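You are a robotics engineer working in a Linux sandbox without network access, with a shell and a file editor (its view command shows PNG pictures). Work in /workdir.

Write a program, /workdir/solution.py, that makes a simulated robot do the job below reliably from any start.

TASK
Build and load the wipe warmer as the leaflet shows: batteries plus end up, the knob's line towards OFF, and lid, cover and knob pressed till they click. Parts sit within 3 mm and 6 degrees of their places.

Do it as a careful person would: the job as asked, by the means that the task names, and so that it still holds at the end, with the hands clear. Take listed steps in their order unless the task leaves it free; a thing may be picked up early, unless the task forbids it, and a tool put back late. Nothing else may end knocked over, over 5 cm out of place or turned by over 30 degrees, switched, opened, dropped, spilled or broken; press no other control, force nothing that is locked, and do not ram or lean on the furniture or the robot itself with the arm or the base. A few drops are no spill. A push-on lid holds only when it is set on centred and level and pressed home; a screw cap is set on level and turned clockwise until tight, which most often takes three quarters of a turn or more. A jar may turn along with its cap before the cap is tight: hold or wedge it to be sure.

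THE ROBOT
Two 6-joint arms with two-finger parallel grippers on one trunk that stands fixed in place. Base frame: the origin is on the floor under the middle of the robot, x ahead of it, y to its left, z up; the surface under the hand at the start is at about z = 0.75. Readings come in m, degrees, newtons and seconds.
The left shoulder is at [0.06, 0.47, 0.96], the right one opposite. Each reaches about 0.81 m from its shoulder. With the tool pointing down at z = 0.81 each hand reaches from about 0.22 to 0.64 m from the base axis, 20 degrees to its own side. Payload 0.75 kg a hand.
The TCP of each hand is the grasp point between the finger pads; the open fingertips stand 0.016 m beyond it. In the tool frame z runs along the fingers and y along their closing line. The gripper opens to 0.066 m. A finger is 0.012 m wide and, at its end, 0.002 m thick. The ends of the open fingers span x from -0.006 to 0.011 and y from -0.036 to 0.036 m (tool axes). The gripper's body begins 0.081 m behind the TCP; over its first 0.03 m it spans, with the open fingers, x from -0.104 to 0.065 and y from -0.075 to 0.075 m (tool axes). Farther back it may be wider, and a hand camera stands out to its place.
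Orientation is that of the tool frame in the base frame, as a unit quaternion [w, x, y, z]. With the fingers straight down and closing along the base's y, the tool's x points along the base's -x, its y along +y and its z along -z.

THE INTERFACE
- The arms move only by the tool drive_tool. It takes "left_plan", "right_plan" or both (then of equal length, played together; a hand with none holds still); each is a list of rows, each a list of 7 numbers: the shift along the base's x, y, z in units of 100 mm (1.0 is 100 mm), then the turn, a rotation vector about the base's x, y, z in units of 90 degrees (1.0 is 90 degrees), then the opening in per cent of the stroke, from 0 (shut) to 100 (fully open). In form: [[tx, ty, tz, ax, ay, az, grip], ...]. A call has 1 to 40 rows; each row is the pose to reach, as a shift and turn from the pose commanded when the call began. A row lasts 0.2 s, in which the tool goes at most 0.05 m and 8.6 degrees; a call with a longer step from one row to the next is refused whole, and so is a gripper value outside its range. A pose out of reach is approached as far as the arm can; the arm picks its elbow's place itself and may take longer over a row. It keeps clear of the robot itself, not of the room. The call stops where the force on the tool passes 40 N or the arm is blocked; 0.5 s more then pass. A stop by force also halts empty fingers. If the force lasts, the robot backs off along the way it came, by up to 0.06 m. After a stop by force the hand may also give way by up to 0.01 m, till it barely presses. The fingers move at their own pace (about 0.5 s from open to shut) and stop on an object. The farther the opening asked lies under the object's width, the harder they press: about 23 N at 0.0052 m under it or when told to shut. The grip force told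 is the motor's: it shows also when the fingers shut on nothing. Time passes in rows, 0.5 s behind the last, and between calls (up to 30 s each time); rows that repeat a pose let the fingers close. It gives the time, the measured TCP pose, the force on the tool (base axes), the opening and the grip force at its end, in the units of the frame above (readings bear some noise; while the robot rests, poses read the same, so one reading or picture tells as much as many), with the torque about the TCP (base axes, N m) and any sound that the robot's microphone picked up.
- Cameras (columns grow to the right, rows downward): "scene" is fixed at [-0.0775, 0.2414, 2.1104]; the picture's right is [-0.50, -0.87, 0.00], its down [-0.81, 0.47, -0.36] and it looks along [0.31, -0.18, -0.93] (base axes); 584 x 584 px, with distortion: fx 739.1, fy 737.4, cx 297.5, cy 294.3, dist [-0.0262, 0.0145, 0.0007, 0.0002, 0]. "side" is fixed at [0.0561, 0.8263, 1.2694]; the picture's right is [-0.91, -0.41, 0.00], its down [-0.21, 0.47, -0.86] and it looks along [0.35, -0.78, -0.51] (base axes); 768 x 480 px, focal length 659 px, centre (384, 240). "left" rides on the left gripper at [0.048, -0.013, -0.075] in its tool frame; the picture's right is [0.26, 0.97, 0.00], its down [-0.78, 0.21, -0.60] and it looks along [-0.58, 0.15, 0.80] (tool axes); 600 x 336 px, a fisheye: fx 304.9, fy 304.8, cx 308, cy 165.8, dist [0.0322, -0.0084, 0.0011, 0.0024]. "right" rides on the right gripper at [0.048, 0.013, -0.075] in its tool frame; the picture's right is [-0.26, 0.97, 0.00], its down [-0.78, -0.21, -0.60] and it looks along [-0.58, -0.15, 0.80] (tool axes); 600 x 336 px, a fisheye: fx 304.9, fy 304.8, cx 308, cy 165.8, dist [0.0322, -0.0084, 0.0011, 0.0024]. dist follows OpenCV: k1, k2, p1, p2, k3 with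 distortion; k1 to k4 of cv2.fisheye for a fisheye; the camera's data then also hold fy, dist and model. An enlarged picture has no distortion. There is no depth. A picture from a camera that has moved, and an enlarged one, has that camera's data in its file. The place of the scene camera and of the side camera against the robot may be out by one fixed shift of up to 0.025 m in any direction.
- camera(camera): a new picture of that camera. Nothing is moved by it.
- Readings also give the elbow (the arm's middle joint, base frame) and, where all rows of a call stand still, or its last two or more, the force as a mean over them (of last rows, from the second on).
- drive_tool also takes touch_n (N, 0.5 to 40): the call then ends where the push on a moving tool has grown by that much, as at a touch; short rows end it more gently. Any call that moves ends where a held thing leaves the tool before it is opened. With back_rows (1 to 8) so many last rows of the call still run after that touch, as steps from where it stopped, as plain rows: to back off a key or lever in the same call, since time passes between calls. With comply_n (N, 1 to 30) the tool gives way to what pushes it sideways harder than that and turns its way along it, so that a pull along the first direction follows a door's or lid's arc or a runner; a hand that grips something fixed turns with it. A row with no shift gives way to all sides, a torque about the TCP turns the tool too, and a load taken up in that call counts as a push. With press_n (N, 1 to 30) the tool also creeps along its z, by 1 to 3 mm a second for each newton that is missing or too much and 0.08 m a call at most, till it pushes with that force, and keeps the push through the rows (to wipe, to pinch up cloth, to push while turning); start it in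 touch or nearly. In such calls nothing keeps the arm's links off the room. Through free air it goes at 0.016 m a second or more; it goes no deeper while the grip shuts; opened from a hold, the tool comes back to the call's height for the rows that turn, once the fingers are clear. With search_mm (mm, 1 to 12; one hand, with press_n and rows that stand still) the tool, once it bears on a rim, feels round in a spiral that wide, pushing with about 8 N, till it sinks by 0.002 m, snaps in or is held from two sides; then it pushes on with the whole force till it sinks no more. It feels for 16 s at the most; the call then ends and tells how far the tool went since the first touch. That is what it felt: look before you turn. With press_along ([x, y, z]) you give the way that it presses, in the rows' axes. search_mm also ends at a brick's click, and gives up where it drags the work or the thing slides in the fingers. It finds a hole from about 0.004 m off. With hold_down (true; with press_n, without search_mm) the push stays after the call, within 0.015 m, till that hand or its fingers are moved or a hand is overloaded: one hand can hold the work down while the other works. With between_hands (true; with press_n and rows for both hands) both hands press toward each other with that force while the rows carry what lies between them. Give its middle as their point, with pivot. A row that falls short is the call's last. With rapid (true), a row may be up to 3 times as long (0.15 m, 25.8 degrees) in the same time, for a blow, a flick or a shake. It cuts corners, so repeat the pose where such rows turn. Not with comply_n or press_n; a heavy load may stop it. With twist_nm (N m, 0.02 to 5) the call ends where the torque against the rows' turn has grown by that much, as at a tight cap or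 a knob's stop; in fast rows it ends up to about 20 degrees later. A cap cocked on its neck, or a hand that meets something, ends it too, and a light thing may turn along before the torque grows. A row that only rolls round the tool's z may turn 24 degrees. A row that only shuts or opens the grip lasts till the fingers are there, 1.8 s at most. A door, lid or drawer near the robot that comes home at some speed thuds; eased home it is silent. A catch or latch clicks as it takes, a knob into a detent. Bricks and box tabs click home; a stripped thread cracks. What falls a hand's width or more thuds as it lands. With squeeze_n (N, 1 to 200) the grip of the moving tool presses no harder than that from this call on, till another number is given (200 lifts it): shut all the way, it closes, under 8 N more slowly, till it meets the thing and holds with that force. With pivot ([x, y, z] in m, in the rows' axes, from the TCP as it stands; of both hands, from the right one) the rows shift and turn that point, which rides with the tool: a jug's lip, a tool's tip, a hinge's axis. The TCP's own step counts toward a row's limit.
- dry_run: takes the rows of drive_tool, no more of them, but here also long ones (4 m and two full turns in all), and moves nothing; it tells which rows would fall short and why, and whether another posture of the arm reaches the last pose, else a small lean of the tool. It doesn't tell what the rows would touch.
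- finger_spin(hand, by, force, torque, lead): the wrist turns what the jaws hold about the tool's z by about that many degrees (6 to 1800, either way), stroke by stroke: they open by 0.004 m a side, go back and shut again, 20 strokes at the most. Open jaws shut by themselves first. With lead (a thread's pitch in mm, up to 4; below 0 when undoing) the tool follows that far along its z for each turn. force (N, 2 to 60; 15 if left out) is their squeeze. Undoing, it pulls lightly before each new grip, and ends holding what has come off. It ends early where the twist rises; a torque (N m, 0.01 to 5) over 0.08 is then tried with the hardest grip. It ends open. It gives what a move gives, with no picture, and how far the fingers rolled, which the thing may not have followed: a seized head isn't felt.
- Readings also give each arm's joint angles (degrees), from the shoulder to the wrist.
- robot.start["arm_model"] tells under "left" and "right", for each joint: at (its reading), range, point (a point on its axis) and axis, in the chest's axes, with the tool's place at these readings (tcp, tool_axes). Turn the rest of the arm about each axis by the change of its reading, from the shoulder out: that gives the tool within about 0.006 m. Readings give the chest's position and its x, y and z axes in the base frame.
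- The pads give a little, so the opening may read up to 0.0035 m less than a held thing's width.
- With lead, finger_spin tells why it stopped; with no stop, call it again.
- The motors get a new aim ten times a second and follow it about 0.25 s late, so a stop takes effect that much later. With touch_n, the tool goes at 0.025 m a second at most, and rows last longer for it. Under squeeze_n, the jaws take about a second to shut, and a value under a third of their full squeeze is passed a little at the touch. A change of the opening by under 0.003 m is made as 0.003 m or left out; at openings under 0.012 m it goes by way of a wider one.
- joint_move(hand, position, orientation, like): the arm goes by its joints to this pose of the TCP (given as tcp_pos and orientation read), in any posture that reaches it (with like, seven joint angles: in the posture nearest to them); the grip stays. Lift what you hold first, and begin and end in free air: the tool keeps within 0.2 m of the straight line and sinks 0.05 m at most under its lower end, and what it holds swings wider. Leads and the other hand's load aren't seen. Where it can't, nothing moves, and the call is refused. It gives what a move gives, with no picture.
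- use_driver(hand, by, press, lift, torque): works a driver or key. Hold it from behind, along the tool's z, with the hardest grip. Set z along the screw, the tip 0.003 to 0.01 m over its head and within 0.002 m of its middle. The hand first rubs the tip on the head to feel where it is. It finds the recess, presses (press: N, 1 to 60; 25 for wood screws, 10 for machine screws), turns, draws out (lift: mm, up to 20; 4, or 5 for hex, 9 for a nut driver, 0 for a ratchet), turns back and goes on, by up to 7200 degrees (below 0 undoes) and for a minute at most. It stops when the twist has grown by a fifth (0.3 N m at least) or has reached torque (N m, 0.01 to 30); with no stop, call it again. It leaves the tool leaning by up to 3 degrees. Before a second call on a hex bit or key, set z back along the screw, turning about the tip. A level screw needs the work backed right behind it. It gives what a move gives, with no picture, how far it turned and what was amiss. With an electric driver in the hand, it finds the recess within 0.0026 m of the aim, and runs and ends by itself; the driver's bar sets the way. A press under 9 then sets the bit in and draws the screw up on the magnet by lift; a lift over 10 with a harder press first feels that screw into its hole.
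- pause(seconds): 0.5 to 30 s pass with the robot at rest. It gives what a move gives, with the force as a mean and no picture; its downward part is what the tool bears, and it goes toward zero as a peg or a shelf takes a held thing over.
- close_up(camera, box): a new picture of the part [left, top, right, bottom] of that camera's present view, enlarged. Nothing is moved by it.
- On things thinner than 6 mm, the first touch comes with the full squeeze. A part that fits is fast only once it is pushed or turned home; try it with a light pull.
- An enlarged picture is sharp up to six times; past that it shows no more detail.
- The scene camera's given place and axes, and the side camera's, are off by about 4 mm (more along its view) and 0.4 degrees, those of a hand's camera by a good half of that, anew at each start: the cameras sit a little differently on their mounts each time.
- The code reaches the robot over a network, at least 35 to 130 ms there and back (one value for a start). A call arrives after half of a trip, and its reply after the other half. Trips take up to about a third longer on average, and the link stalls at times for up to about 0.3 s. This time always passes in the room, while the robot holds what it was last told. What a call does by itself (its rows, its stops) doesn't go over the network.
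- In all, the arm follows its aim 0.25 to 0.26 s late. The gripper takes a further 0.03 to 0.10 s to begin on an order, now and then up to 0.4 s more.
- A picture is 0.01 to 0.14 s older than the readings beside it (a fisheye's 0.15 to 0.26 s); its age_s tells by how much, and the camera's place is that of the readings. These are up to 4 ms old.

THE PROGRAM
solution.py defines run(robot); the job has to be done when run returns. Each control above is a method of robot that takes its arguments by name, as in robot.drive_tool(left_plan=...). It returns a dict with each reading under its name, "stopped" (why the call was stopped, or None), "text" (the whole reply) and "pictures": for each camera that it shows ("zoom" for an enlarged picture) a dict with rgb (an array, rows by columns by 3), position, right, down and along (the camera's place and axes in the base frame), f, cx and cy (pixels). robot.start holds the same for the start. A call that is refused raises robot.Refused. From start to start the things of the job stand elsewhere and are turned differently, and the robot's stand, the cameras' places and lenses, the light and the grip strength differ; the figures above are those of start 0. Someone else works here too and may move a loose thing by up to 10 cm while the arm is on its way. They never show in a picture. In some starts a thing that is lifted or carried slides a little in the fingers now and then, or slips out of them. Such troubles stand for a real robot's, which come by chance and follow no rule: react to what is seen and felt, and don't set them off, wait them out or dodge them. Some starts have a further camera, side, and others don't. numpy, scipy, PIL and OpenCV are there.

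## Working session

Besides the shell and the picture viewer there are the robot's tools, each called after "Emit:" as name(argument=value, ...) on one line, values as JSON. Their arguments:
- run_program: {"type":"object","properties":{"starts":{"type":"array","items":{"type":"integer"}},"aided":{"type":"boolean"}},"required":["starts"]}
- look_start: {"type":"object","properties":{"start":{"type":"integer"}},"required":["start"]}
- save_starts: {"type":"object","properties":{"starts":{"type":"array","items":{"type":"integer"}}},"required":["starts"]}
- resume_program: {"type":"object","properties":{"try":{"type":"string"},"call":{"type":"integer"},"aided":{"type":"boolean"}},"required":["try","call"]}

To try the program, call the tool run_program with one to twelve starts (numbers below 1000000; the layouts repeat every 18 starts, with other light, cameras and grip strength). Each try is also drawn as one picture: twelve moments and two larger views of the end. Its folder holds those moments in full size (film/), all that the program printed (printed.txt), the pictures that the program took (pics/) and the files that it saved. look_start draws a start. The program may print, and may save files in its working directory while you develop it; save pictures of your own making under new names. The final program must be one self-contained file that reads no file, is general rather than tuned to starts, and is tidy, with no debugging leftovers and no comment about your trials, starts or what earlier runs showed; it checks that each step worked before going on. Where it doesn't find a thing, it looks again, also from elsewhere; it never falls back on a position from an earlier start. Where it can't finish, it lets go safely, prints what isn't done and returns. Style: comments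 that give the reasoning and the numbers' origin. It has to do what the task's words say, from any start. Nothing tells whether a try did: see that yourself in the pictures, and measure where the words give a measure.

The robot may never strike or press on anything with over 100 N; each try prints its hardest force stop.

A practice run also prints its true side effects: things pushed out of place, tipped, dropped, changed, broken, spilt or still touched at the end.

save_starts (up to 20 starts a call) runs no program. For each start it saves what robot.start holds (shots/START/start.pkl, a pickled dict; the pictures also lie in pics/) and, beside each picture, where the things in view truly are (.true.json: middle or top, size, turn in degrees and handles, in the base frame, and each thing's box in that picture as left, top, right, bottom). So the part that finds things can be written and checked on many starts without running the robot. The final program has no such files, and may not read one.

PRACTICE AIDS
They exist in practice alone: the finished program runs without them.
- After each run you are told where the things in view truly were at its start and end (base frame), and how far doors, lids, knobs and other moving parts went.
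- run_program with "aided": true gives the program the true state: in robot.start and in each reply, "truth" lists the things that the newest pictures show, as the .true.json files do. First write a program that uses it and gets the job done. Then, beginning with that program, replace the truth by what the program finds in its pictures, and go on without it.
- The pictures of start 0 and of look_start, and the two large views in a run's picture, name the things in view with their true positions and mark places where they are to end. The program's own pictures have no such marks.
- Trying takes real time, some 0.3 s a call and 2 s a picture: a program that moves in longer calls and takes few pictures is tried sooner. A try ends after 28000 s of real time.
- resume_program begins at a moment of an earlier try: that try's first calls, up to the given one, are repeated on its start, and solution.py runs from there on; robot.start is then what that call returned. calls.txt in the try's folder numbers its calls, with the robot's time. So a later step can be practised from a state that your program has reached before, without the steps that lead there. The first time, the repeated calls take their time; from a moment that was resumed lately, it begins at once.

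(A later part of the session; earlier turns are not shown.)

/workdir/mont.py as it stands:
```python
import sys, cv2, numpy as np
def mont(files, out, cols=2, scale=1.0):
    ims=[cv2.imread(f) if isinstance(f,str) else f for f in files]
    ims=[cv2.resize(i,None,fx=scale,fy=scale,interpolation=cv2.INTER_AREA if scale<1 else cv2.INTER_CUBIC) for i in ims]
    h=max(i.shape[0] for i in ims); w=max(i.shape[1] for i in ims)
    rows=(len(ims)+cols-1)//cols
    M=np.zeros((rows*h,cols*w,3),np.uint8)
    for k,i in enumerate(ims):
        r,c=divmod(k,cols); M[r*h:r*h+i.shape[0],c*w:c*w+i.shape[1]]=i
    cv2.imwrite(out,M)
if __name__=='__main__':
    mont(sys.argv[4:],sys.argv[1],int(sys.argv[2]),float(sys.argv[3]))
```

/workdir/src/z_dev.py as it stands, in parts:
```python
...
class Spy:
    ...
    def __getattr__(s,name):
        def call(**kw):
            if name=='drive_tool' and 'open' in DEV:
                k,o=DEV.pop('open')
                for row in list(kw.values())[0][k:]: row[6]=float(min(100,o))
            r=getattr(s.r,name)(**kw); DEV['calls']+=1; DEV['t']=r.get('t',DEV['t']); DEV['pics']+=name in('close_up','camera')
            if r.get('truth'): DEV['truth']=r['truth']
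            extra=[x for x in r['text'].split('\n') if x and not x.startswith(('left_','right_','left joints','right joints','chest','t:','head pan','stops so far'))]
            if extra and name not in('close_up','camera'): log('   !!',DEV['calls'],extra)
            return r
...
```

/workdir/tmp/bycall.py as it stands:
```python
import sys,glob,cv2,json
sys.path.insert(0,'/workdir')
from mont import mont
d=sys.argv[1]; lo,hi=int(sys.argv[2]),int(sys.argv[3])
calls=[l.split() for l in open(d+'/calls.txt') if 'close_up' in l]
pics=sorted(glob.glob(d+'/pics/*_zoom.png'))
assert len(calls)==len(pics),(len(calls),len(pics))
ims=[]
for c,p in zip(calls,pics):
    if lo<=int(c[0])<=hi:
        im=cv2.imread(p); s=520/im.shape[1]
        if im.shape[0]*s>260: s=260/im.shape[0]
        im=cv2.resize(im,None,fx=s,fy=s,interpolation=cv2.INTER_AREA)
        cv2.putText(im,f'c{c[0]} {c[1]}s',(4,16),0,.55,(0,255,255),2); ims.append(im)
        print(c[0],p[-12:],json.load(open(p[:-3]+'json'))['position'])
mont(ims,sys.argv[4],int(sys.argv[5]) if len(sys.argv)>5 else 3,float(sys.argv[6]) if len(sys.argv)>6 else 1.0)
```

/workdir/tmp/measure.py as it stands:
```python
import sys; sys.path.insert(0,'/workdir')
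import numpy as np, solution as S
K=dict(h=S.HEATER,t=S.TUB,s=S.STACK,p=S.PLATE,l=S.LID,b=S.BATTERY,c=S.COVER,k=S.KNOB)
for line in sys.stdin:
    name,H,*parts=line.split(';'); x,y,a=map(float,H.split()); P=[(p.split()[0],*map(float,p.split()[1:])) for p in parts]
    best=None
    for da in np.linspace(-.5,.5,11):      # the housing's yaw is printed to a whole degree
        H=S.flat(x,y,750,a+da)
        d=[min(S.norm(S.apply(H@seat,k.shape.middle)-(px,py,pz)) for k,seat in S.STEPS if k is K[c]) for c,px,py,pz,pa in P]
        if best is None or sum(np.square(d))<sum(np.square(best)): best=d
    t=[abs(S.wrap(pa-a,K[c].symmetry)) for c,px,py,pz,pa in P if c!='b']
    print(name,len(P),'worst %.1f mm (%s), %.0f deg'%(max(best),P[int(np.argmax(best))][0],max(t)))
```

Emit:
run_program(starts=[222,223,224,225,226,227,228,229,230,231,236,237])

```text
start 222: the program ran to its end; ended at 615 s after 345 calls; force stops 0; side effects: none; picture: runs/052_start222/film.png
truly, at the start (base frame, m): warmer housing middle [0.458, -0.042, 0.788], turned -131.0 degrees; heater plate middle [0.425, 0.327, 0.767], turned -99.0 degrees; twin tub middle [0.563, 0.306, 0.776], turned -99.0 degrees; wipe stack middle [0.405, 0.196, 0.769], turned -99.0 degrees; press plate middle [0.287, -0.415, 0.761], turned -102.0 degrees; wipe stack middle [0.544, 0.175, 0.769], turned -99.0 degrees; press plate middle [0.424, -0.444, 0.761], turned -102.0 degrees; battery middle [0.293, -0.223, 0.779], turned -102.0 degrees; battery middle [0.356, -0.237, 0.779], turned -102.0 degrees; warmer lid middle [0.455, -0.311, 0.77], turned -102.0 degrees; battery cover middle [0.309, -0.29, 0.764], turned -102.0 degrees; heat knob middle [0.296, -0.352, 0.763], turned -102.0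 degrees; parts tray middle [0.374, -0.343, 0.757], turned -102.0 degrees; wipe warmer leaflet middle [0.694, -0.065, 0.883], turned -99.0 degrees; parts tray middle [0.487, 0.267, 0.757], turned -99.0 degrees; wet wipe middle [0.666, -0.356, 0.759], its own corners [[0.681, -0.339, 0.756], [0.719, -0.322, 0.753], [0.611, -0.394, 0.772], [0.617, -0.408, 0.75]], 27% lying open
truly, at the end (base frame, m): warmer housing middle [0.349, -0.031, 0.788], turned -92.0 degrees; heater plate middle [0.35, 0.007, 0.771], turned -92.0 degrees; twin tub middle [0.35, 0.008, 0.784], turned -92.0 degrees; wipe stack middle [0.351, 0.044, 0.781], turned -92.0 degrees; press plate middle [0.351, 0.042, 0.803], turned -92.0 degrees; wipe stack middle [0.348, -0.026, 0.781], turned -92.0 degrees; press plate middle [0.349, -0.026, 0.803], turned -92.0 degrees; battery middle [0.351, -0.106, 0.803], turned -95.0 degrees; battery middle [0.381, -0.107, 0.803], turned -121.0 degrees; warmer lid middle [0.35, 0.007, 0.824], turned -92.0 degrees; battery cover middle [0.366, -0.106, 0.824], turned -92.0 degrees; heat knob middle [0.31, -0.105, 0.823], turned -92.0 degrees
truly, parts that move: navy bottle lid turns from 0 (shut) to 150 (open) degrees: -0 at the start, -0 to -0 on the way, -0 at the end; yellow bottle lid turns from 0 (shut) to 150 (open) degrees: -0 at the start, -0 to -0 on the way, -0 at the end; cream bottle lid turns from 0 (shut) to 150 (open) degrees: -0 at the start, -0 to -0 on the way, -0 at the end
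The wipe warmer is built and loaded.

start 223: the program ran to its end; ended at 882 s after 408 calls; force stops 0; side effects: none; picture: runs/052_start223/film.png
truly, at the start (base frame, m): warmer housing middle [0.345, 0.128, 0.788], turned 61.0 degrees; heater plate middle [0.242, 0.45, 0.767], turned -78.0 degrees; twin tub middle [0.379, 0.48, 0.776], turned -78.0 degrees; wipe stack middle [0.27, 0.321, 0.769], turned -78.0 degrees; press plate middle [0.4, -0.307, 0.761], turned -77.0 degrees; wipe stack middle [0.407, 0.351, 0.769], turned -78.0 degrees; press plate middle [0.536, -0.276, 0.761], turned -77.0 degrees; battery middle [0.324, -0.132, 0.779], turned -77.0 degrees; battery middle [0.387, -0.117, 0.779], turned -77.0 degrees; warmer lid middle [0.508, -0.143, 0.77], turned -77.0 degrees; battery cover middle [0.367, -0.186, 0.764], turned -77.0 degrees; heat knob middle [0.381, -0.247, 0.763], turned -77.0 degrees; parts tray middle [0.448, -0.206, 0.757], turned -77.0 degrees; wipe warmer leaflet middle [0.63, 0.177, 0.883], turned -78.0 degrees; parts tray middle [0.321, 0.416, 0.757], turned -78.0 degrees; wet wipe middle [0.715, -0.098, 0.759], its own corners [[0.722, -0.077, 0.756], [0.751, -0.047, 0.753], [0.677, -0.153, 0.772], [0.688, -0.164, 0.75]], 27% lying open
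truly, at the end (base frame, m): warmer housing middle [0.349, -0.01, 0.788], turned 10.0 degrees; heater plate middle [0.312, -0.018, 0.771], turned -170.0 degrees; twin tub middle [0.311, -0.017, 0.784], turned -170.0 degrees; wipe stack middle [0.345, -0.012, 0.781], turned -170.0 degrees; press plate middle [0.277, -0.022, 0.803], turned -170.0 degrees; wipe stack middle [0.276, -0.022, 0.781], turned -171.0 degrees; press plate middle [0.346, -0.011, 0.803], turned 10.0 degrees; battery middle [0.416, 0.037, 0.803], turned -64.0 degrees; battery middle [0.422, 0.007, 0.803], turned -88.0 degrees; warmer lid middle [0.312, -0.017, 0.824], turned 10.0 degrees; battery cover middle [0.419, 0.022, 0.824], turned 11.0 degrees; heat knob middle [0.429, -0.033, 0.823], turned 11.0 degrees
truly, parts that move: yellow bottle lid turns from 0 (shut) to 150 (open) degrees: -0 at the start, -0 to -0 on the way, -0 at the end; cream bottle lid turns from 0 (shut) to 150 (open) degrees: -0 at the start, -0 to -0 on the way, -0 at the end; navy bottle lid turns from 0 (shut) to 150 (open) degrees: -0 at the start, -0 to -0 on the way, -0 at the end
Heater plate, attempt 1: stopped in row 8 (left hand): the held thing left the tool; the commanded pose is now the measured one
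Heater plate, attempt 2: the heater plate is not where it was expected
The wipe warmer is built and loaded.

start 224: the program ran to its end; ended at 800 s after 421 calls; force stops 0; side effects: none; picture: runs/052_start224/film.png
truly, at the start (base frame, m): warmer housing middle [0.41, 0.105, 0.788], turned 88.0 degrees; heater plate middle [0.31, 0.468, 0.767], turned -79.0 degrees; twin tub middle [0.447, 0.495, 0.776], turned -79.0 degrees; wipe stack middle [0.335, 0.338, 0.769], turned -79.0 degrees; press plate middle [0.433, -0.281, 0.761], turned -80.0 degrees; wipe stack middle [0.472, 0.365, 0.769], turned -79.0 degrees; press plate middle [0.571, -0.255, 0.761], turned -80.0 degrees; battery middle [0.365, -0.102, 0.779], turned -80.0 degrees; battery middle [0.428, -0.09, 0.779], turned -80.0 degrees; warmer lid middle [0.548, -0.121, 0.77], turned -80.0 degrees; battery cover middle [0.405, -0.158, 0.764], turned -80.0 degrees; heat knob middle [0.417, -0.22, 0.763], turned -80.0 degrees; parts tray middle [0.486, -0.181, 0.757], turned -80.0 degrees; parts tray middle [0.388, 0.432, 0.757], turned -79.0 degrees; wipe warmer leaflet middle [0.69, 0.185, 0.883], turned -79.0 degrees
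truly, at the end (base frame, m): warmer housing middle [0.39, 0.013, 0.788], turned -176.0 degrees; heater plate middle [0.429, 0.015, 0.771], turned 4.0 degrees; twin tub middle [0.429, 0.015, 0.784], turned 4.0 degrees; wipe stack middle [0.395, 0.013, 0.781], turned 4.0 degrees; press plate middle [0.393, 0.012, 0.803], turned 4.0 degrees; wipe stack middle [0.464, 0.017, 0.781], turned 4.0 degrees; press plate middle [0.464, 0.017, 0.803], turned 5.0 degrees; battery middle [0.316, 0.003, 0.803], turned -54.0 degrees; battery middle [0.318, -0.028, 0.803], turned -74.0 degrees; warmer lid middle [0.428, 0.016, 0.824], turned 5.0 degrees; battery cover middle [0.317, -0.013, 0.824], turned 4.0 degrees; heat knob middle [0.313, 0.043, 0.823], turned -176.0 degrees
truly, parts that move: yellow bottle lid turns from 0 (shut) to 150 (open) degrees: -0 at the start, -0 to -0 on the way, -0 at the end; navy bottle lid turns from 0 (shut) to 150 (open) degrees: -0 at the start, -0 to -0 on the way, -0 at the end
Press plate, attempt 1: the press plate is not where it was expected
The wipe warmer is built and loaded.

start 225: the program ran to its end; ended at 773 s after 373 calls; force stops 0; side effects: none; picture: runs/052_start225/film.png
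truly, at the start (base frame, m): warmer housing middle [0.385, 0.075, 0.788], turned 48.0 degrees; heater plate middle [0.271, 0.429, 0.767], turned -78.0 degrees; twin tub middle [0.408, 0.459, 0.776], turned -78.0 degrees; wipe stack middle [0.299, 0.3, 0.769], turned -78.0 degrees; press plate middle [0.427, -0.326, 0.761], turned -79.0 degrees; wipe stack middle [0.436, 0.329, 0.769], turned -78.0 degrees; press plate middle [0.564, -0.298, 0.761], turned -79.0 degrees; battery middle [0.356, -0.148, 0.779], turned -79.0 degrees; battery middle [0.42, -0.135, 0.779], turned -79.0 degrees; warmer lid middle [0.54, -0.165, 0.77], turned -79.0 degrees; battery cover middle [0.397, -0.203, 0.764], turned -79.0 degrees; heat knob middle [0.41, -0.265, 0.763], turned -79.0 degrees; parts tray middle [0.478, -0.226, 0.757], turned -79.0 degrees; parts tray middle [0.35, 0.395, 0.757], turned -78.0 degrees; wipe warmer leaflet middle [0.673, 0.154, 0.883], turned -79.0 degrees; wet wipe middle [0.753, -0.122, 0.759], its own corners [[0.761, -0.101, 0.756], [0.79, -0.072, 0.753], [0.714, -0.177, 0.772], [0.725, -0.188, 0.75]], 27% lying open
truly, at the end (base frame, m): warmer housing middle [0.385, -0.019, 0.788], turned 7.0 degrees; heater plate middle [0.348, -0.023, 0.771], turned -173.0 degrees; twin tub middle [0.348, -0.023, 0.784], turned -173.0 degrees; wipe stack middle [0.382, -0.019, 0.781], turned -174.0 degrees; press plate middle [0.314, -0.026, 0.803], turned 6.0 degrees; wipe stack middle [0.313, -0.026, 0.781], turned -173.0 degrees; press plate middle [0.384, -0.017, 0.803], turned 7.0 degrees; battery middle [0.455, 0.024, 0.803], turned -49.0 degrees; battery middle [0.46, -0.005, 0.803], turned -95.0 degrees; warmer lid middle [0.348, -0.024,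 0.824], turned 7.0 degrees; battery cover middle [0.458, 0.009, 0.824], turned -173.0 degrees; heat knob middle [0.464, -0.046, 0.823], turned 7.0 degrees
truly, parts that move: yellow bottle lid turns from 0 (shut) to 150 (open) degrees: -0 at the start, -0 to -0 on the way, -0 at the end; cream bottle lid turns from 0 (shut) to 150 (open) degrees: -0 at the start, -0 to -0 on the way, -0 at the end
Wipe stack, attempt 1: stopped in row 8 (left hand): the held thing left the tool; the commanded pose is now the measured one
The wipe warmer is built and loaded.

start 226: the program ran to its end; ended at 779 s after 381 calls; force stops 0; side effects: none; picture: runs/052_start226/film.png
truly, at the start (base frame, m): warmer housing middle [0.459, 0.107, 0.788], turned -172.0 degrees; heater plate middle [0.362, 0.433, 0.767], turned -82.0 degrees; twin tub middle [0.501, 0.452, 0.776], turned -82.0 degrees; wipe stack middle [0.38, 0.302, 0.769], turned -82.0 degrees; press plate middle [0.458, -0.298, 0.761], turned -82.0 degrees; wipe stack middle [0.518, 0.321, 0.769], turned -82.0 degrees; press plate middle [0.596, -0.278, 0.761], turned -82.0 degrees; battery middle [0.396, -0.117, 0.779], turned -82.0 degrees; battery middle [0.46, -0.108, 0.779], turned -82.0 degrees; warmer lid middle [0.579, -0.143, 0.77], turned -82.0 degrees; battery cover middle [0.435, -0.175, 0.764], turned -82.0 degrees; heat knob middle [0.444, -0.237, 0.763], turned -82.0 degrees; parts tray middle [0.514, -0.201, 0.757], turned -82.0 degrees; parts tray middle [0.438, 0.393, 0.757], turned -82.0 degrees; wipe warmer leaflet middle [0.726, 0.129, 0.883], turned -82.0 degrees
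truly, at the end (base frame, m): warmer housing middle [0.439, -0.001, 0.788], turned -172.0 degrees; heater plate middle [0.477, 0.004, 0.771], turned -172.0 degrees; twin tub middle [0.476, 0.004, 0.784], turned -172.0 degrees; wipe stack middle [0.441, 0.0, 0.781], turned -172.0 degrees; press plate middle [0.512, 0.008, 0.803], turned 8.0 degrees; wipe stack middle [0.511, 0.009, 0.781], turned -172.0 degrees; press plate middle [0.442, 0.0, 0.803], turned 8.0 degrees; battery middle [0.369, -0.046, 0.803], turned -73.0 degrees; battery middle [0.365, -0.015, 0.803], turned -57.0 degrees; warmer lid middle [0.476, 0.004, 0.824], turned 8.0 degrees; battery cover middle [0.367, -0.031, 0.824], turned 8.0 degrees; heat knob middle [0.36, 0.025, 0.823], turned -172.0 degrees
truly, parts that move: yellow bottle lid turns from 0 (shut) to 150 (open) degrees: -0 at the start, -0 to -0 on the way, -0 at the end; cream bottle lid turns from 0 (shut) to 150 (open) degrees: -0 at the start, -0 to -0 on the way, -0 at the end; navy bottle lid turns from 0 (shut) to 150 (open) degrees: -0 at the start, -0 to -0 on the way, -0 at the end
Lid, attempt 1: the lid is not where it was expected
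The wipe warmer is built and loaded.

start 227: the program ran to its end; ended at 696 s after 368 calls; force stops 0; side effects: none; picture: runs/052_start227/film.png
truly, at the start (base frame, m): warmer housing middle [0.466, -0.035, 0.788], turned -122.0 degrees; heater plate middle [0.423, 0.34, 0.767], turned -99.0 degrees; twin tub middle [0.561, 0.318, 0.776], turned -99.0 degrees; wipe stack middle [0.402, 0.21, 0.769], turned -99.0 degrees; press plate middle [0.284, -0.416, 0.761], turned -102.0 degrees; wipe stack middle [0.54, 0.187, 0.769], turned -99.0 degrees; press plate middle [0.421, -0.446, 0.761], turned -102.0 degrees; battery middle [0.29, -0.225, 0.779], turned -102.0 degrees; battery middle [0.353, -0.239, 0.779], turned -102.0 degrees; warmer lid middle [0.452, -0.314, 0.77], turned -102.0 degrees; battery cover middle [0.306, -0.292, 0.764], turned -102.0 degrees; heat knob middle [0.293, -0.354, 0.763], turned -102.0 degrees; parts tray middle [0.371, -0.345, 0.757], turned -102.0 degrees; navy bottle lid middle [0.763, -0.44, 0.922], turned to -0.0 degrees (shut 0.0, open 150.0); wet wipe middle [0.661, -0.343, 0.759], its own corners [[0.675, -0.326, 0.756], [0.713, -0.309, 0.753], [0.605, -0.381, 0.772], [0.612, -0.395, 0.75]], 27% lying open; parts tray middle [0.484, 0.28, 0.757], turned -99.0 degrees
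truly, at the end (base frame, m): warmer housing middle [0.36, -0.026, 0.788], turned -88.0 degrees; heater plate middle [0.359, 0.012, 0.771], turned -88.0 degrees; twin tub middle [0.358, 0.012, 0.784], turned -88.0 degrees; wipe stack middle [0.359, -0.022, 0.781], turned -88.0 degrees; press plate middle [0.357, 0.047, 0.803], turned -88.0 degrees; wipe stack middle [0.358, 0.046, 0.781], turned -88.0 degrees; press plate middle [0.36, -0.023, 0.803], turned -88.0 degrees; battery middle [0.397, -0.1, 0.803], turned -101.0 degrees; battery middle [0.368, -0.101, 0.803], turned -63.0 degrees; warmer lid middle [0.358, 0.012, 0.824], turned -88.0 degrees; battery cover middle [0.383, -0.1, 0.824], turned -88.0 degrees; heat knob middle [0.327, -0.102, 0.823], turned -86.0 degrees
truly, parts that move: navy bottle lid turns from 0 (shut) to 150 (open) degrees: -0 at the start, -0 to -0 on the way, -0 at the end; navy bottle lid turns from 0 (shut) to 150 (open) degrees: -0 at the start, -0 to -0 on the way, -0 at the end; navy bottle lid turns from 0 (shut) to 150 (open) degrees: -0 at the start, -0 to -0 on the way, -0 at the end; yellow bottle lid turns from 0 (shut) to 150 (open) degrees: -0 at the start, -0 to -0 on the way, -0 at the end; cream bottle lid turns from 0 (shut) to 150 (open) degrees: -0 at the start, -0 to -0 on the way, -0 at the end
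The wipe warmer is built and loaded.

start 228: the program ran to its end; ended at 664 s after 346 calls; force stops 0; side effects: none; picture: runs/052_start228/film.png
truly, at the start (base frame, m): warmer housing middle [0.449, 0.006, 0.788], turned -25.0 degrees; heater plate middle [0.431, 0.318, 0.767], turned -98.0 degrees; twin tub middle [0.57, 0.299, 0.776], turned -98.0 degrees; wipe stack middle [0.413, 0.187, 0.769], turned -98.0 degrees; press plate middle [0.303, -0.454, 0.761], turned -101.0 degrees; wipe stack middle [0.552, 0.168, 0.769], turned -98.0 degrees; press plate middle [0.441, -0.481, 0.761], turned -101.0 degrees; battery middle [0.304, -0.263, 0.779], turned -101.0 degrees; battery middle [0.368, -0.275, 0.779], turned -101.0 degrees; warmer lid middle [0.468, -0.347, 0.77], turned -101.0 degrees; battery cover middle [0.322, -0.33, 0.764], turned -101.0 degrees; heat knob middle [0.31, -0.392, 0.763], turned -101.0 degrees; parts tray middle [0.388, -0.381, 0.757], turned -101.0 degrees; wet wipe middle [0.684, -0.359, 0.759], its own corners [[0.698, -0.342, 0.756], [0.736, -0.324, 0.753], [0.63, -0.398, 0.772], [0.636, -0.412, 0.75]], 27% lying open; parts tray middle [0.494, 0.259, 0.757], turned -98.0 degrees
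truly, at the end (base frame, m): warmer housing middle [0.398, -0.027, 0.788], turned -33.0 degrees; heater plate middle [0.367, -0.006, 0.771], turned 147.0 degrees; twin tub middle [0.366, -0.007, 0.784], turned 147.0 degrees; wipe stack middle [0.338, 0.013, 0.781], turned 147.0 degrees; press plate middle [0.396, -0.025, 0.803], turned -33.0 degrees; wipe stack middle [0.396, -0.025, 0.781], turned 147.0 degrees; press plate middle [0.338, 0.012, 0.803], turned -33.0 degrees; battery middle [0.464, -0.063, 0.803], turned -90.0 degrees; battery middle [0.48, -0.038, 0.803], turned -92.0 degrees; warmer lid middle [0.366, -0.006, 0.824], turned -33.0 degrees; battery cover middle [0.472, -0.051, 0.824], turned -33.0 degrees; heat knob middle [0.442, -0.098, 0.823], turned -32.0 degrees
truly, parts that move: yellow bottle lid turns from 0 (shut) to 150 (open) degrees: -0 at the start, -0 to -0 on the way, -0 at the end; navy bottle lid turns from 0 (shut) to 150 (open) degrees: -0 at the start, -0 to -0 on the way, -0 at the end
The wipe warmer is built and loaded.

start 229: the program ran to its end; ended at 565 s after 318 calls; force stops 0; side effects: none; picture: runs/052_start229/film.png
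truly, at the start (base frame, m): warmer housing middle [0.404, -0.032, 0.788], turned -94.0 degrees; heater plate middle [0.401, 0.319, 0.767], turned -95.0 degrees; twin tub middle [0.54, 0.305, 0.776], turned -95.0 degrees; wipe stack middle [0.389, 0.187, 0.769], turned -95.0 degrees; press plate middle [0.303, -0.428, 0.761], turned -98.0 degrees; wipe stack middle [0.528, 0.174, 0.769], turned -95.0 degrees; press plate middle [0.442, -0.447, 0.761], turned -98.0 degrees; battery middle [0.295, -0.237, 0.779], turned -98.0 degrees; battery middle [0.359, -0.246, 0.779], turned -98.0 degrees; warmer lid middle [0.463, -0.313, 0.77], turned -98.0 degrees; battery cover middle [0.316, -0.302, 0.764], turned -98.0 degrees; heat knob middle [0.307, -0.365, 0.763], turned -98.0 degrees; parts tray middle [0.385, -0.35, 0.757], turned -98.0 degrees; parts tray middle [0.466, 0.262, 0.757], turned -95.0 degrees; wipe warmer leaflet middle [0.686, -0.06, 0.883], turned -95.0 degrees
truly, at the end (base frame, m): warmer housing middle [0.404, -0.032, 0.788], turned -94.0 degrees; heater plate middle [0.407, 0.005, 0.771], turned -94.0 degrees; twin tub middle [0.406, 0.005, 0.784], turned -94.0 degrees; wipe stack middle [0.409, 0.041, 0.781], turned -94.0 degrees; press plate middle [0.404, -0.03, 0.803], turned -94.0 degrees; wipe stack middle [0.403, -0.029, 0.781], turned -94.0 degrees; press plate middle [0.41, 0.04, 0.803], turned -94.0 degrees; battery middle [0.433, -0.11, 0.803], turned -104.0 degrees; battery middle [0.403, -0.107, 0.803], turned -83.0 degrees; warmer lid middle [0.406, 0.006, 0.824], turned -94.0 degrees; battery cover middle [0.418, -0.108, 0.824], turned -94.0 degrees; heat knob middle [0.362, -0.104, 0.823], turned -94.0 degrees
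truly, parts that move: yellow bottle lid turns from 0 (shut) to 150 (open) degrees: -0 at the start, -0 to -0 on the way, -0 at the end
The wipe warmer is built and loaded.

start 230: the program ran to its end; ended at 742 s after 358 calls; force stops 0; side effects: none; picture: runs/052_start230/film.png
truly, at the start (base frame, m): warmer housing middle [0.528, -0.046, 0.788], turned -98.0 degrees; heater plate middle [0.489, 0.31, 0.767], turned -103.0 degrees; twin tub middle [0.628, 0.306, 0.776], turned 163.0 degrees; wipe stack middle [0.459, 0.182, 0.769], turned -103.0 degrees; press plate middle [0.346, -0.399, 0.761], turned -103.0 degrees; wipe stack middle [0.595, 0.149, 0.769], turned -103.0 degrees; press plate middle [0.483, -0.43, 0.761], turned -103.0 degrees; battery middle [0.353, -0.208, 0.779], turned -103.0 degrees; battery middle [0.417, -0.222, 0.779], turned -103.0 degrees; warmer lid middle [0.515, -0.297, 0.77], turned -103.0 degrees; battery cover middle [0.369, -0.275, 0.764], turned -103.0 degrees; heat knob middle [0.355, -0.336, 0.763], turned -103.0 degrees; parts tray middle [0.434, -0.328, 0.757], turned -103.0 degrees
truly, at the end (base frame, m): warmer housing middle [0.376, -0.038, 0.788], turned -101.0 degrees; heater plate middle [0.384, 0.0, 0.771], turned -102.0 degrees; twin tub middle [0.384, 0.0, 0.784], turned 78.0 degrees; wipe stack middle [0.392, 0.035, 0.781], turned -102.0 degrees; press plate middle [0.391, 0.034, 0.803], turned -102.0 degrees; wipe stack middle [0.376, -0.035, 0.781], turned -101.0 degrees; press plate middle [0.377, -0.033, 0.803], turned -102.0 degrees; battery middle [0.396, -0.119, 0.803], turned -109.0 degrees; battery middle [0.366, -0.112, 0.803], turned -88.0 degrees; warmer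 lid middle [0.384, -0.001, 0.824], turned -102.0 degrees; battery cover middle [0.381, -0.115, 0.824], turned -102.0 degrees; heat knob middle [0.326, -0.104, 0.823], turned -102.0 degrees
truly, parts that move: yellow bottle lid turns from 0 (shut) to 150 (open) degrees: -0 at the start, -0 to -0 on the way, -0 at the end; cream bottle lid turns from 0 (shut) to 150 (open) degrees: -0 at the start, -0 to -0 on the way, -0 at the end
Heater plate, attempt 1: the housing is not where it was expected
The wipe warmer is built and loaded.

start 231: the program ran to its end; ended at 707 s after 334 calls; force stops 0; side effects: none; picture: runs/052_start231/film.png
truly, at the start (base frame, m): warmer housing middle [0.374, 0.023, 0.788], turned -38.0 degrees; heater plate middle [0.356, 0.365, 0.767], turned -95.0 degrees; twin tub middle [0.495, 0.353, 0.776], turned -95.0 degrees; wipe stack middle [0.344, 0.233, 0.769], turned -95.0 degrees; press plate middle [0.267, -0.413, 0.761], turned -97.0 degrees; wipe stack middle [0.484, 0.221, 0.769], turned -95.0 degrees; press plate middle [0.405, -0.431, 0.761], turned -97.0 degrees; battery middle [0.256, -0.222, 0.779], turned -97.0 degrees; battery middle [0.321, -0.23, 0.779], turned -97.0 degrees; warmer lid middle [0.425, -0.296, 0.77], turned -97.0 degrees; battery cover middle [0.278, -0.287, 0.764], turned -97.0 degrees; heat knob middle [0.27, -0.35, 0.763], turned -97.0 degrees; parts tray middle [0.347, -0.335, 0.757], turned -97.0 degrees; wipe warmer leaflet middle [0.646, -0.023, 0.883], turned -95.0 degrees; parts tray middle [0.421, 0.309, 0.757], turned -95.0 degrees; wet wipe middle [0.643, -0.299, 0.759], its own corners [[0.656, -0.281, 0.756], [0.693, -0.261, 0.753], [0.591, -0.341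, 0.772], [0.598, -0.354, 0.75]], 27% lying open
truly, at the end (base frame, m): warmer housing middle [0.374, 0.023, 0.788], turned -38.0 degrees; heater plate middle [0.344, 0.046, 0.771], turned 142.0 degrees; twin tub middle [0.344, 0.046, 0.784], turned 142.0 degrees; wipe stack middle [0.373, 0.024, 0.781], turned 142.0 degrees; press plate middle [0.372, 0.026, 0.803], turned -38.0 degrees; wipe stack middle [0.316, 0.068, 0.781], turned 142.0 degrees; press plate middle [0.317, 0.069, 0.803], turned -38.0 degrees; battery middle [0.455, 0.005, 0.803], turned -84.0 degrees; battery middle [0.436, -0.019, 0.803], turned -91.0 degrees; warmer lid middle [0.344, 0.047, 0.824], turned -38.0 degrees; battery cover middle [0.445, -0.007, 0.824], turned -38.0 degrees; heat knob middle [0.411, -0.051, 0.823], turned -39.0 degrees
truly, parts that move: yellow bottle lid turns from 0 (shut) to 150 (open) degrees: -0 at the start, -0 to -0 on the way, -0 at the end
Heater plate, attempt 1: the heater plate is not where it was expected
The wipe warmer is built and loaded.

start 236: the program ran to its end; ended at 748 s after 417 calls; force stops 0; side effects: none; picture: runs/052_start236/film.png
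truly, at the start (base frame, m): warmer housing middle [0.458, 0.069, 0.788], turned 38.0 degrees; heater plate middle [0.324, 0.425, 0.767], turned -77.0 degrees; twin tub middle [0.461, 0.456, 0.776], turned -77.0 degrees; wipe stack middle [0.353, 0.296, 0.769], turned -77.0 degrees; press plate middle [0.483, -0.307, 0.761], turned -76.0 degrees; wipe stack middle [0.49, 0.327, 0.769], turned -77.0 degrees; press plate middle [0.619, -0.273, 0.761], turned -76.0 degrees; battery middle [0.403, -0.134, 0.779], turned -76.0 degrees; battery middle [0.466, -0.118, 0.779], turned -76.0 degrees; warmer lid middle [0.587, -0.141, 0.77], turned -76.0 degrees; battery cover middle [0.447, -0.186, 0.764], turned -76.0 degrees; heat knob middle [0.463, -0.248, 0.763], turned -76.0 degrees; parts tray middle [0.529, -0.205, 0.757], turned -76.0 degrees
truly, at the end (base frame, m): warmer housing middle [0.441, 0.026, 0.788], turned 173.0 degrees; heater plate middle [0.48, 0.02, 0.771], turned -7.0 degrees; twin tub middle [0.48, 0.02, 0.784], turned -7.0 degrees; wipe stack middle [0.446, 0.023, 0.781], turned -7.0 degrees; press plate middle [0.513, 0.014, 0.803], turned -7.0 degrees; wipe stack middle [0.514, 0.014, 0.781], turned -7.0 degrees; press plate middle [0.446, 0.025, 0.803], turned -7.0 degrees; battery middle [0.362, 0.001, 0.803], turned -65.0 degrees; battery middle [0.366, 0.031, 0.803], turned -63.0 degrees; warmer lid middle [0.479, 0.021, 0.824], turned -7.0 degrees; battery cover middle [0.364, 0.016, 0.824], turned -7.0 degrees; heat knob middle [0.372, 0.071, 0.823], turned 174.0 degrees
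truly, parts that move: yellow bottle lid turns from 0 (shut) to 150 (open) degrees: -0 at the start, -0 to -0 on the way, -0 at the end; cream bottle lid turns from 0 (shut) to 150 (open) degrees: -0 at the start, -0 to -0 on the way, -0 at the end
The wipe warmer is built and loaded.

start 237: the program ran to its end; ended at 929 s after 421 calls; force stops 0; side effects: none; picture: runs/052_start237/film.png
truly, at the start (base frame, m): warmer housing middle [0.374, 0.049, 0.788], turned 114.0 degrees; heater plate middle [0.264, 0.38, 0.767], turned -83.0 degrees; twin tub middle [0.403, 0.396, 0.776], turned -83.0 degrees; wipe stack middle [0.279, 0.249, 0.769], turned -83.0 degrees; press plate middle [0.334, -0.327, 0.761], turned -84.0 degrees; wipe stack middle [0.418, 0.265, 0.769], turned -83.0 degrees; press plate middle [0.473, -0.311, 0.761], turned -84.0 degrees; battery middle [0.278, -0.144, 0.779], turned -84.0 degrees; battery middle [0.343, -0.137, 0.779], turned -84.0 degrees; warmer lid middle [0.46, -0.176, 0.77], turned -84.0 degrees; battery cover middle [0.315, -0.202, 0.764], turned -84.0 degrees; heat knob middle [0.322, -0.265, 0.763], turned -84.0 degrees; parts tray middle [0.394, -0.231, 0.757], turned -84.0 degrees; parts tray middle [0.339, 0.339, 0.757], turned -83.0 degrees; wipe warmer leaflet middle [0.622, 0.069, 0.883], turned -83.0 degrees; yellow bottle lid middle [0.753, 0.141, 0.907], turned to -0.0 degrees (shut 0.0, open 150.0)
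truly, at the end (base frame, m): warmer housing middle [0.309, 0.043, 0.788], turned 135.0 degrees; heater plate middle [0.337, 0.016, 0.771], turned 135.0 degrees; twin tub middle [0.336, 0.016, 0.784], turned -44.0 degrees; wipe stack middle [0.312, 0.041, 0.781], turned 136.0 degrees; press plate middle [0.311, 0.041, 0.803], turned -45.0 degrees; wipe stack middle [0.361, -0.008, 0.781], turned 135.0 degrees; press plate middle [0.361, -0.008, 0.803], turned -44.0 degrees; battery middle [0.231, 0.071, 0.803], turned -73.0 degrees; battery middle [0.253, 0.092, 0.803], turned -59.0 degrees; warmer lid middle [0.336, 0.016, 0.824], turned -45.0 degrees; battery cover middle [0.242, 0.082, 0.824], turned -45.0 degrees; heat knob middle [0.281, 0.121, 0.823], turned 135.0 degrees
truly, parts that move: yellow bottle lid turns from 0 (shut) to 150 (open) degrees: -0 at the start, -0 to -0 on the way, -0 at the end
Heater plate, attempt 1: the heater plate is not where it was expected
Heater plate, attempt 2: the heater plate does not go home
The wipe warmer is built and loaded.
```

```bash
cd /workdir && python3 tmp/measure.py <<'E'
222;349 -31 -92;h 350 7 771 -92;t 350 8 784 -92;s 351 44 781 -92;p 351 42 803 -92;s 348 -26 781 -92;p 349 -26 803 -92;b 351 -106 803 0;b 381 -107 803 0;l 350 7 824 -92;c 366 -106 824 -92;k 310 -105 823 -92
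223;349 -10 10;h 312 -18 771 -170;t 311 -17 784 -170;s 345 -12 781 -170;p 277 -22 803 -170;s 276 -22 781 -171;p 346 -11 803 10;b 416 37 803 0;b 422 7 803 0;l 312 -17 824 10;c 419 22 824 11;k 429 -33 823 11
224;390 13 -176;h 429 15 771 4;t 429 15 784 4;s 395 13 781 4;p 393 12 803 4;s 464 17 781 4;p 464 17 803 5;b 316 3 803 0;b 318 -28 803 0;l 428 16 824 5;c 317 -13 824 4;k 313 43 823 -176
225;385 -19 7;h 348 -23 771 -173;t 348 -23 784 -173;s 382 -19 781 -174;p 314 -26 803 6;s 313 -26 781 -173;p 384 -17 803 7;b 455 24 803 0;b 460 -5 803 0;l 348 -24 824 7;c 458 9 824 -173;k 464 -46 823 7
226;439 -1 -172;h 477 4 771 -172;t 476 4 784 -172;s 441 0 781 -172;p 512 8 803 8;s 511 9 781 -172;p 442 0 803 8;b 369 -46 803 0;b 365 -15 803 0;l 476 4 824 8;c 367 -31 824 8;k 360 25 823 -172
227;360 -26 -88;h 359 12 771 -88;t 358 12 784 -88;s 359 -22 781 -88;p 357 47 803 -88;s 358 46 781 -88;p 360 -23 803 -88;b 397 -100 803 0;b 368 -101 803 0;l 358 12 824 -88;c 383 -100 824 -88;k 327 -102 823 -86
228;398 -27 -33;h 367 -6 771 147;t 366 -7 784 147;s 338 13 781 147;p 396 -25 803 -33;s 396 -25 781 147;p 338 12 803 -33;b 464 -63 803 0;b 480 -38 803 0;l 366 -6 824 -33;c 472 -51 824 -33;k 442 -98 823 -32
229;404 -32 -94;h 407 5 771 -94;t 406 5 784 -94;s 409 41 781 -94;p 404 -30 803 -94;s 403 -29 781 -94;p 410 40 803 -94;b 433 -110 803 0;b 403 -107 803 0;l 406 6 824 -94;c 418 -108 824 -94;k 362 -104 823 -94
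230;376 -38 -101;h 384 0 771 -102;t 384 0 784 78;s 392 35 781 -102;p 391 34 803 -102;s 376 -35 781 -101;p 377 -33 803 -102;b 396 -119 803 0;b 366 -112 803 0;l 384 -1 824 -102;c 381 -115 824 -102;k 326 -104 823 -102
231;374 23 -38;h 344 46 771 142;t 344 46 784 142;s 373 24 781 142;p 372 26 803 -38;s 316 68 781 142;p 317 69 803 -38;b 455 5 803 0;b 436 -19 803 0;l 344 47 824 -38;c 445 -7 824 -38;k 411 -51 823 -39
236;441 26 173;h 480 20 771 -7;t 480 20 784 -7;s 446 23 781 -7;p 513 14 803 -7;s 514 14 781 -7;p 446 25 803 -7;b 362 1 803 0;b 366 31 803 0;l 479 21 824 -7;c 364 16 824 -7;k 372 71 823 174
237;309 43 135;h 337 16 771 135;t 336 16 784 -44;s 312 41 781 136;p 311 41 803 -45;s 361 -8 781 135;p 361 -8 803 -44;b 231 71 803 0;b 253 92 803 0;l 336 16 824 -45;c 242 82 824 -45;k 281 121 823 135
E
python3 tmp/bycall.py runs/052_start237 24 92 tmp/s237.png 8 0.7 >/dev/null; python3 tmp/bycall.py runs/052_start223 24 62 tmp/s223.png 8 0.7 > /dev/null; sed -n 40,92p runs/052_start237/calls.txt | tr '\n' ';' | sed 's/drive_tool/d/g; s/close_up/PIC/g; s/ s / /g'
```

```text
222 11 worst 2.4 mm (s), 0 deg
223 11 worst 2.0 mm (s), 1 deg
224 11 worst 2.2 mm (s), 1 deg
225 11 worst 3.0 mm (p), 1 deg
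226 11 worst 1.2 mm (s), 0 deg
227 11 worst 1.5 mm (s), 2 deg
228 11 worst 1.5 mm (p), 1 deg
229 11 worst 1.3 mm (s), 0 deg
230 11 worst 2.2 mm (p), 1 deg
231 11 worst 1.6 mm (s), 1 deg
236 11 worst 3.4 mm (s), 1 deg
237 11 worst 1.1 mm (s), 1 deg
40 139.8 PIC;41 173.1 d;42 173.2 PIC;43 176.2 d;44 176.3 PIC;45 177.5 d;46 179.6 d;47 184.0 d;48 184.0 PIC;49 185.9 d;50 185.9 PIC;51 187.4 d;52 188.7 d;53 190.1 d;54 191.5 d;55 193.7 d;56 195.4 d;57 197.2 d;58 198.9 d;59 200.9 d;60 202.3 d;61 203.2 d;62 205.2 d;63 206.1 d;64 207.9 d;65 209.4 d;66 211.0 d;67 212.6 d;68 214.1 d;69 215.9 d;70 217.3 d;71 218.4 d;72 220.2 d;73 226.9 d;74 227.0 PIC;75 233.2 PIC;76 234.1 PIC;77 241.9 PIC;78 255.0 d;79 255.0 PIC;80 257.2 d;81 257.2 PIC;82 259.4 d;83 259.5 PIC;84 292.8 d;85 292.9 PIC;86 294.9 d;87 294.9 PIC;88 297.1 d;89 297.1 PIC;90 331.7 d;91 331.7 PIC;92 334.7 d;
```

View /workdir/tmp/s237.png

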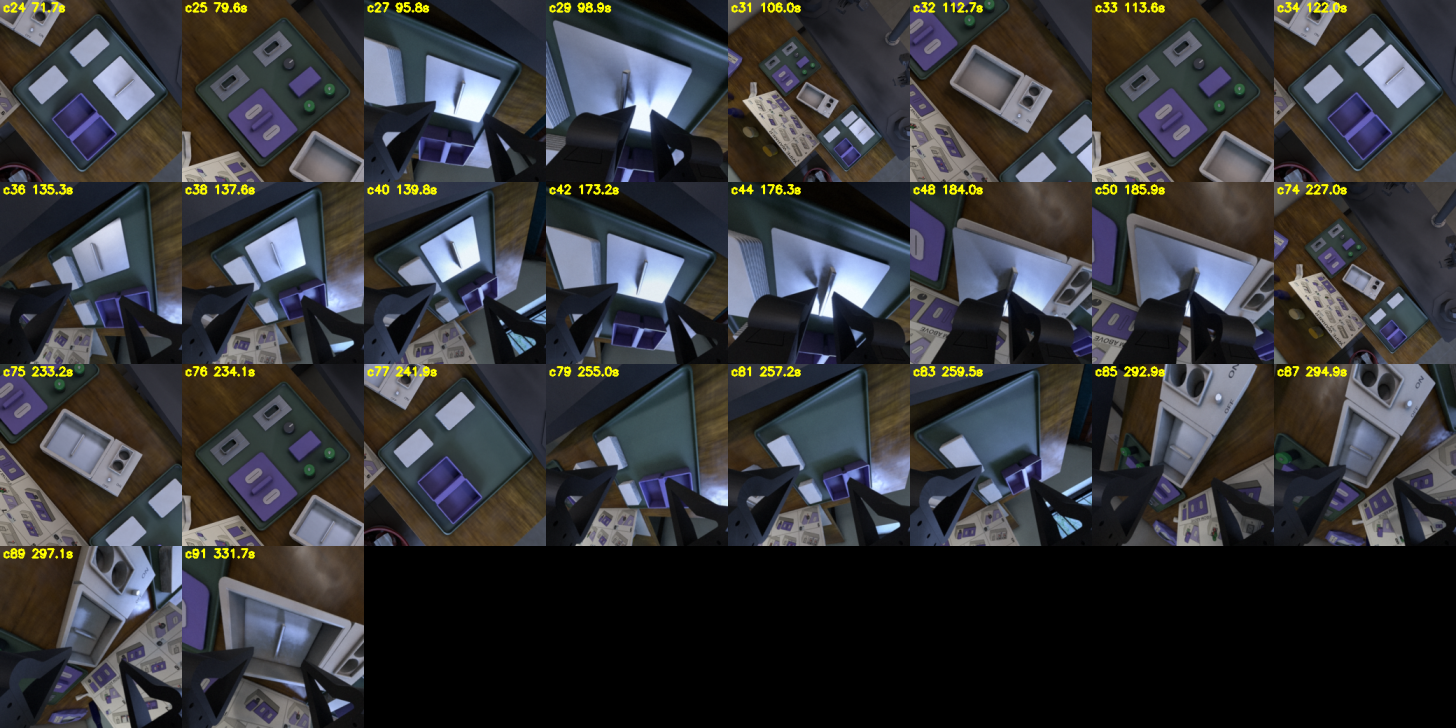

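View /workdir/tmp/s223.png

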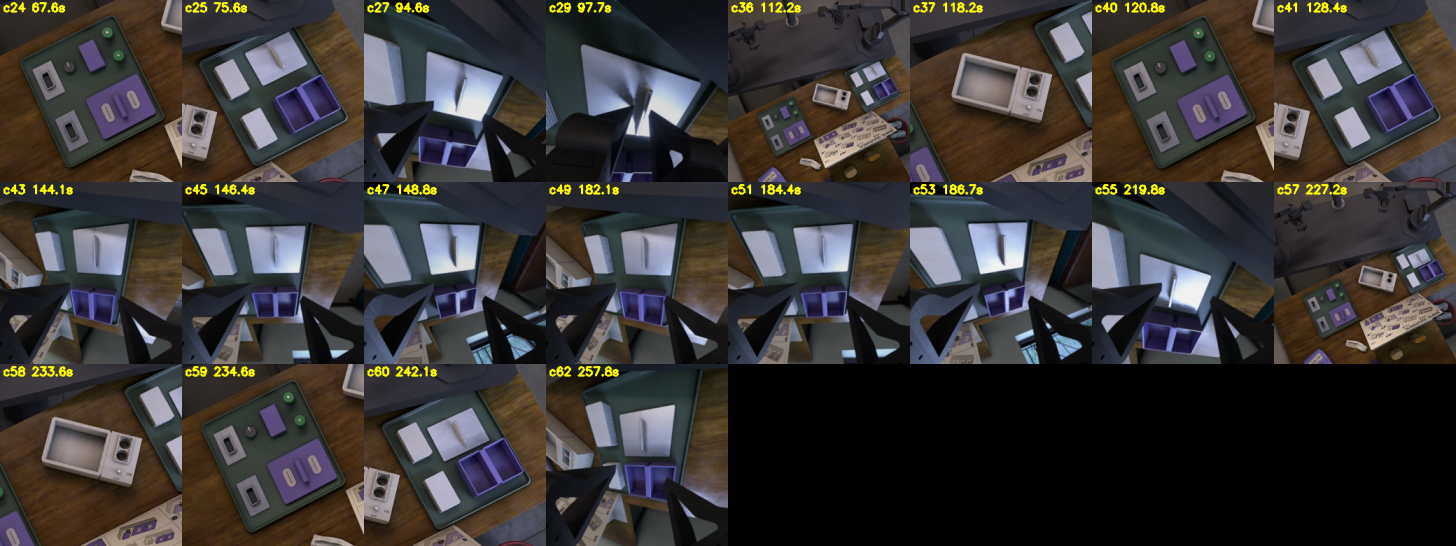

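```bash
cd /workdir && md5sum solution.py bak/final_052.py && wc solution.py && cat tmp/measure.py && ls runs | tail -15
```

```text
3d6d0d501cefd9725415c0b4d95a3e94  solution.py
3d6d0d501cefd9725415c0b4d95a3e94  bak/final_052.py
  2160  13214 106536 solution.py
import sys; sys.path.insert(0,'/workdir')
import numpy as np, solution as S
K=dict(h=S.HEATER,t=S.TUB,s=S.STACK,p=S.PLATE,l=S.LID,b=S.BATTERY,c=S.COVER,k=S.KNOB)
for line in sys.stdin:
    name,H,*parts=line.split(';'); x,y,a=map(float,H.split()); P=[(p.split()[0],*map(float,p.split()[1:])) for p in parts]
    best=None
    for da in np.linspace(-.5,.5,11):      # the housing's yaw is printed to a whole degree
        H=S.flat(x,y,750,a+da)
        d=[min(S.norm(S.apply(H@seat,k.shape.middle)-(px,py,pz)) for k,seat in S.STEPS if k is K[c]) for c,px,py,pz,pa in P]
        if best is None or sum(np.square(d))<sum(np.square(best)): best=d
    t=[abs(S.wrap(pa-a,K[c].symmetry)) for c,px,py,pz,pa in P if c!='b']
    print(name,len(P),'worst %.1f mm (%s), %.0f deg'%(max(best),P[int(np.argmax(best))][0],max(t)))
049_start221
050_start211
051_start211
052_start222
052_start223
052_start224
052_start225
052_start226
052_start227
052_start228
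052_start229
052_start230
052_start231
052_start236
052_start237
```

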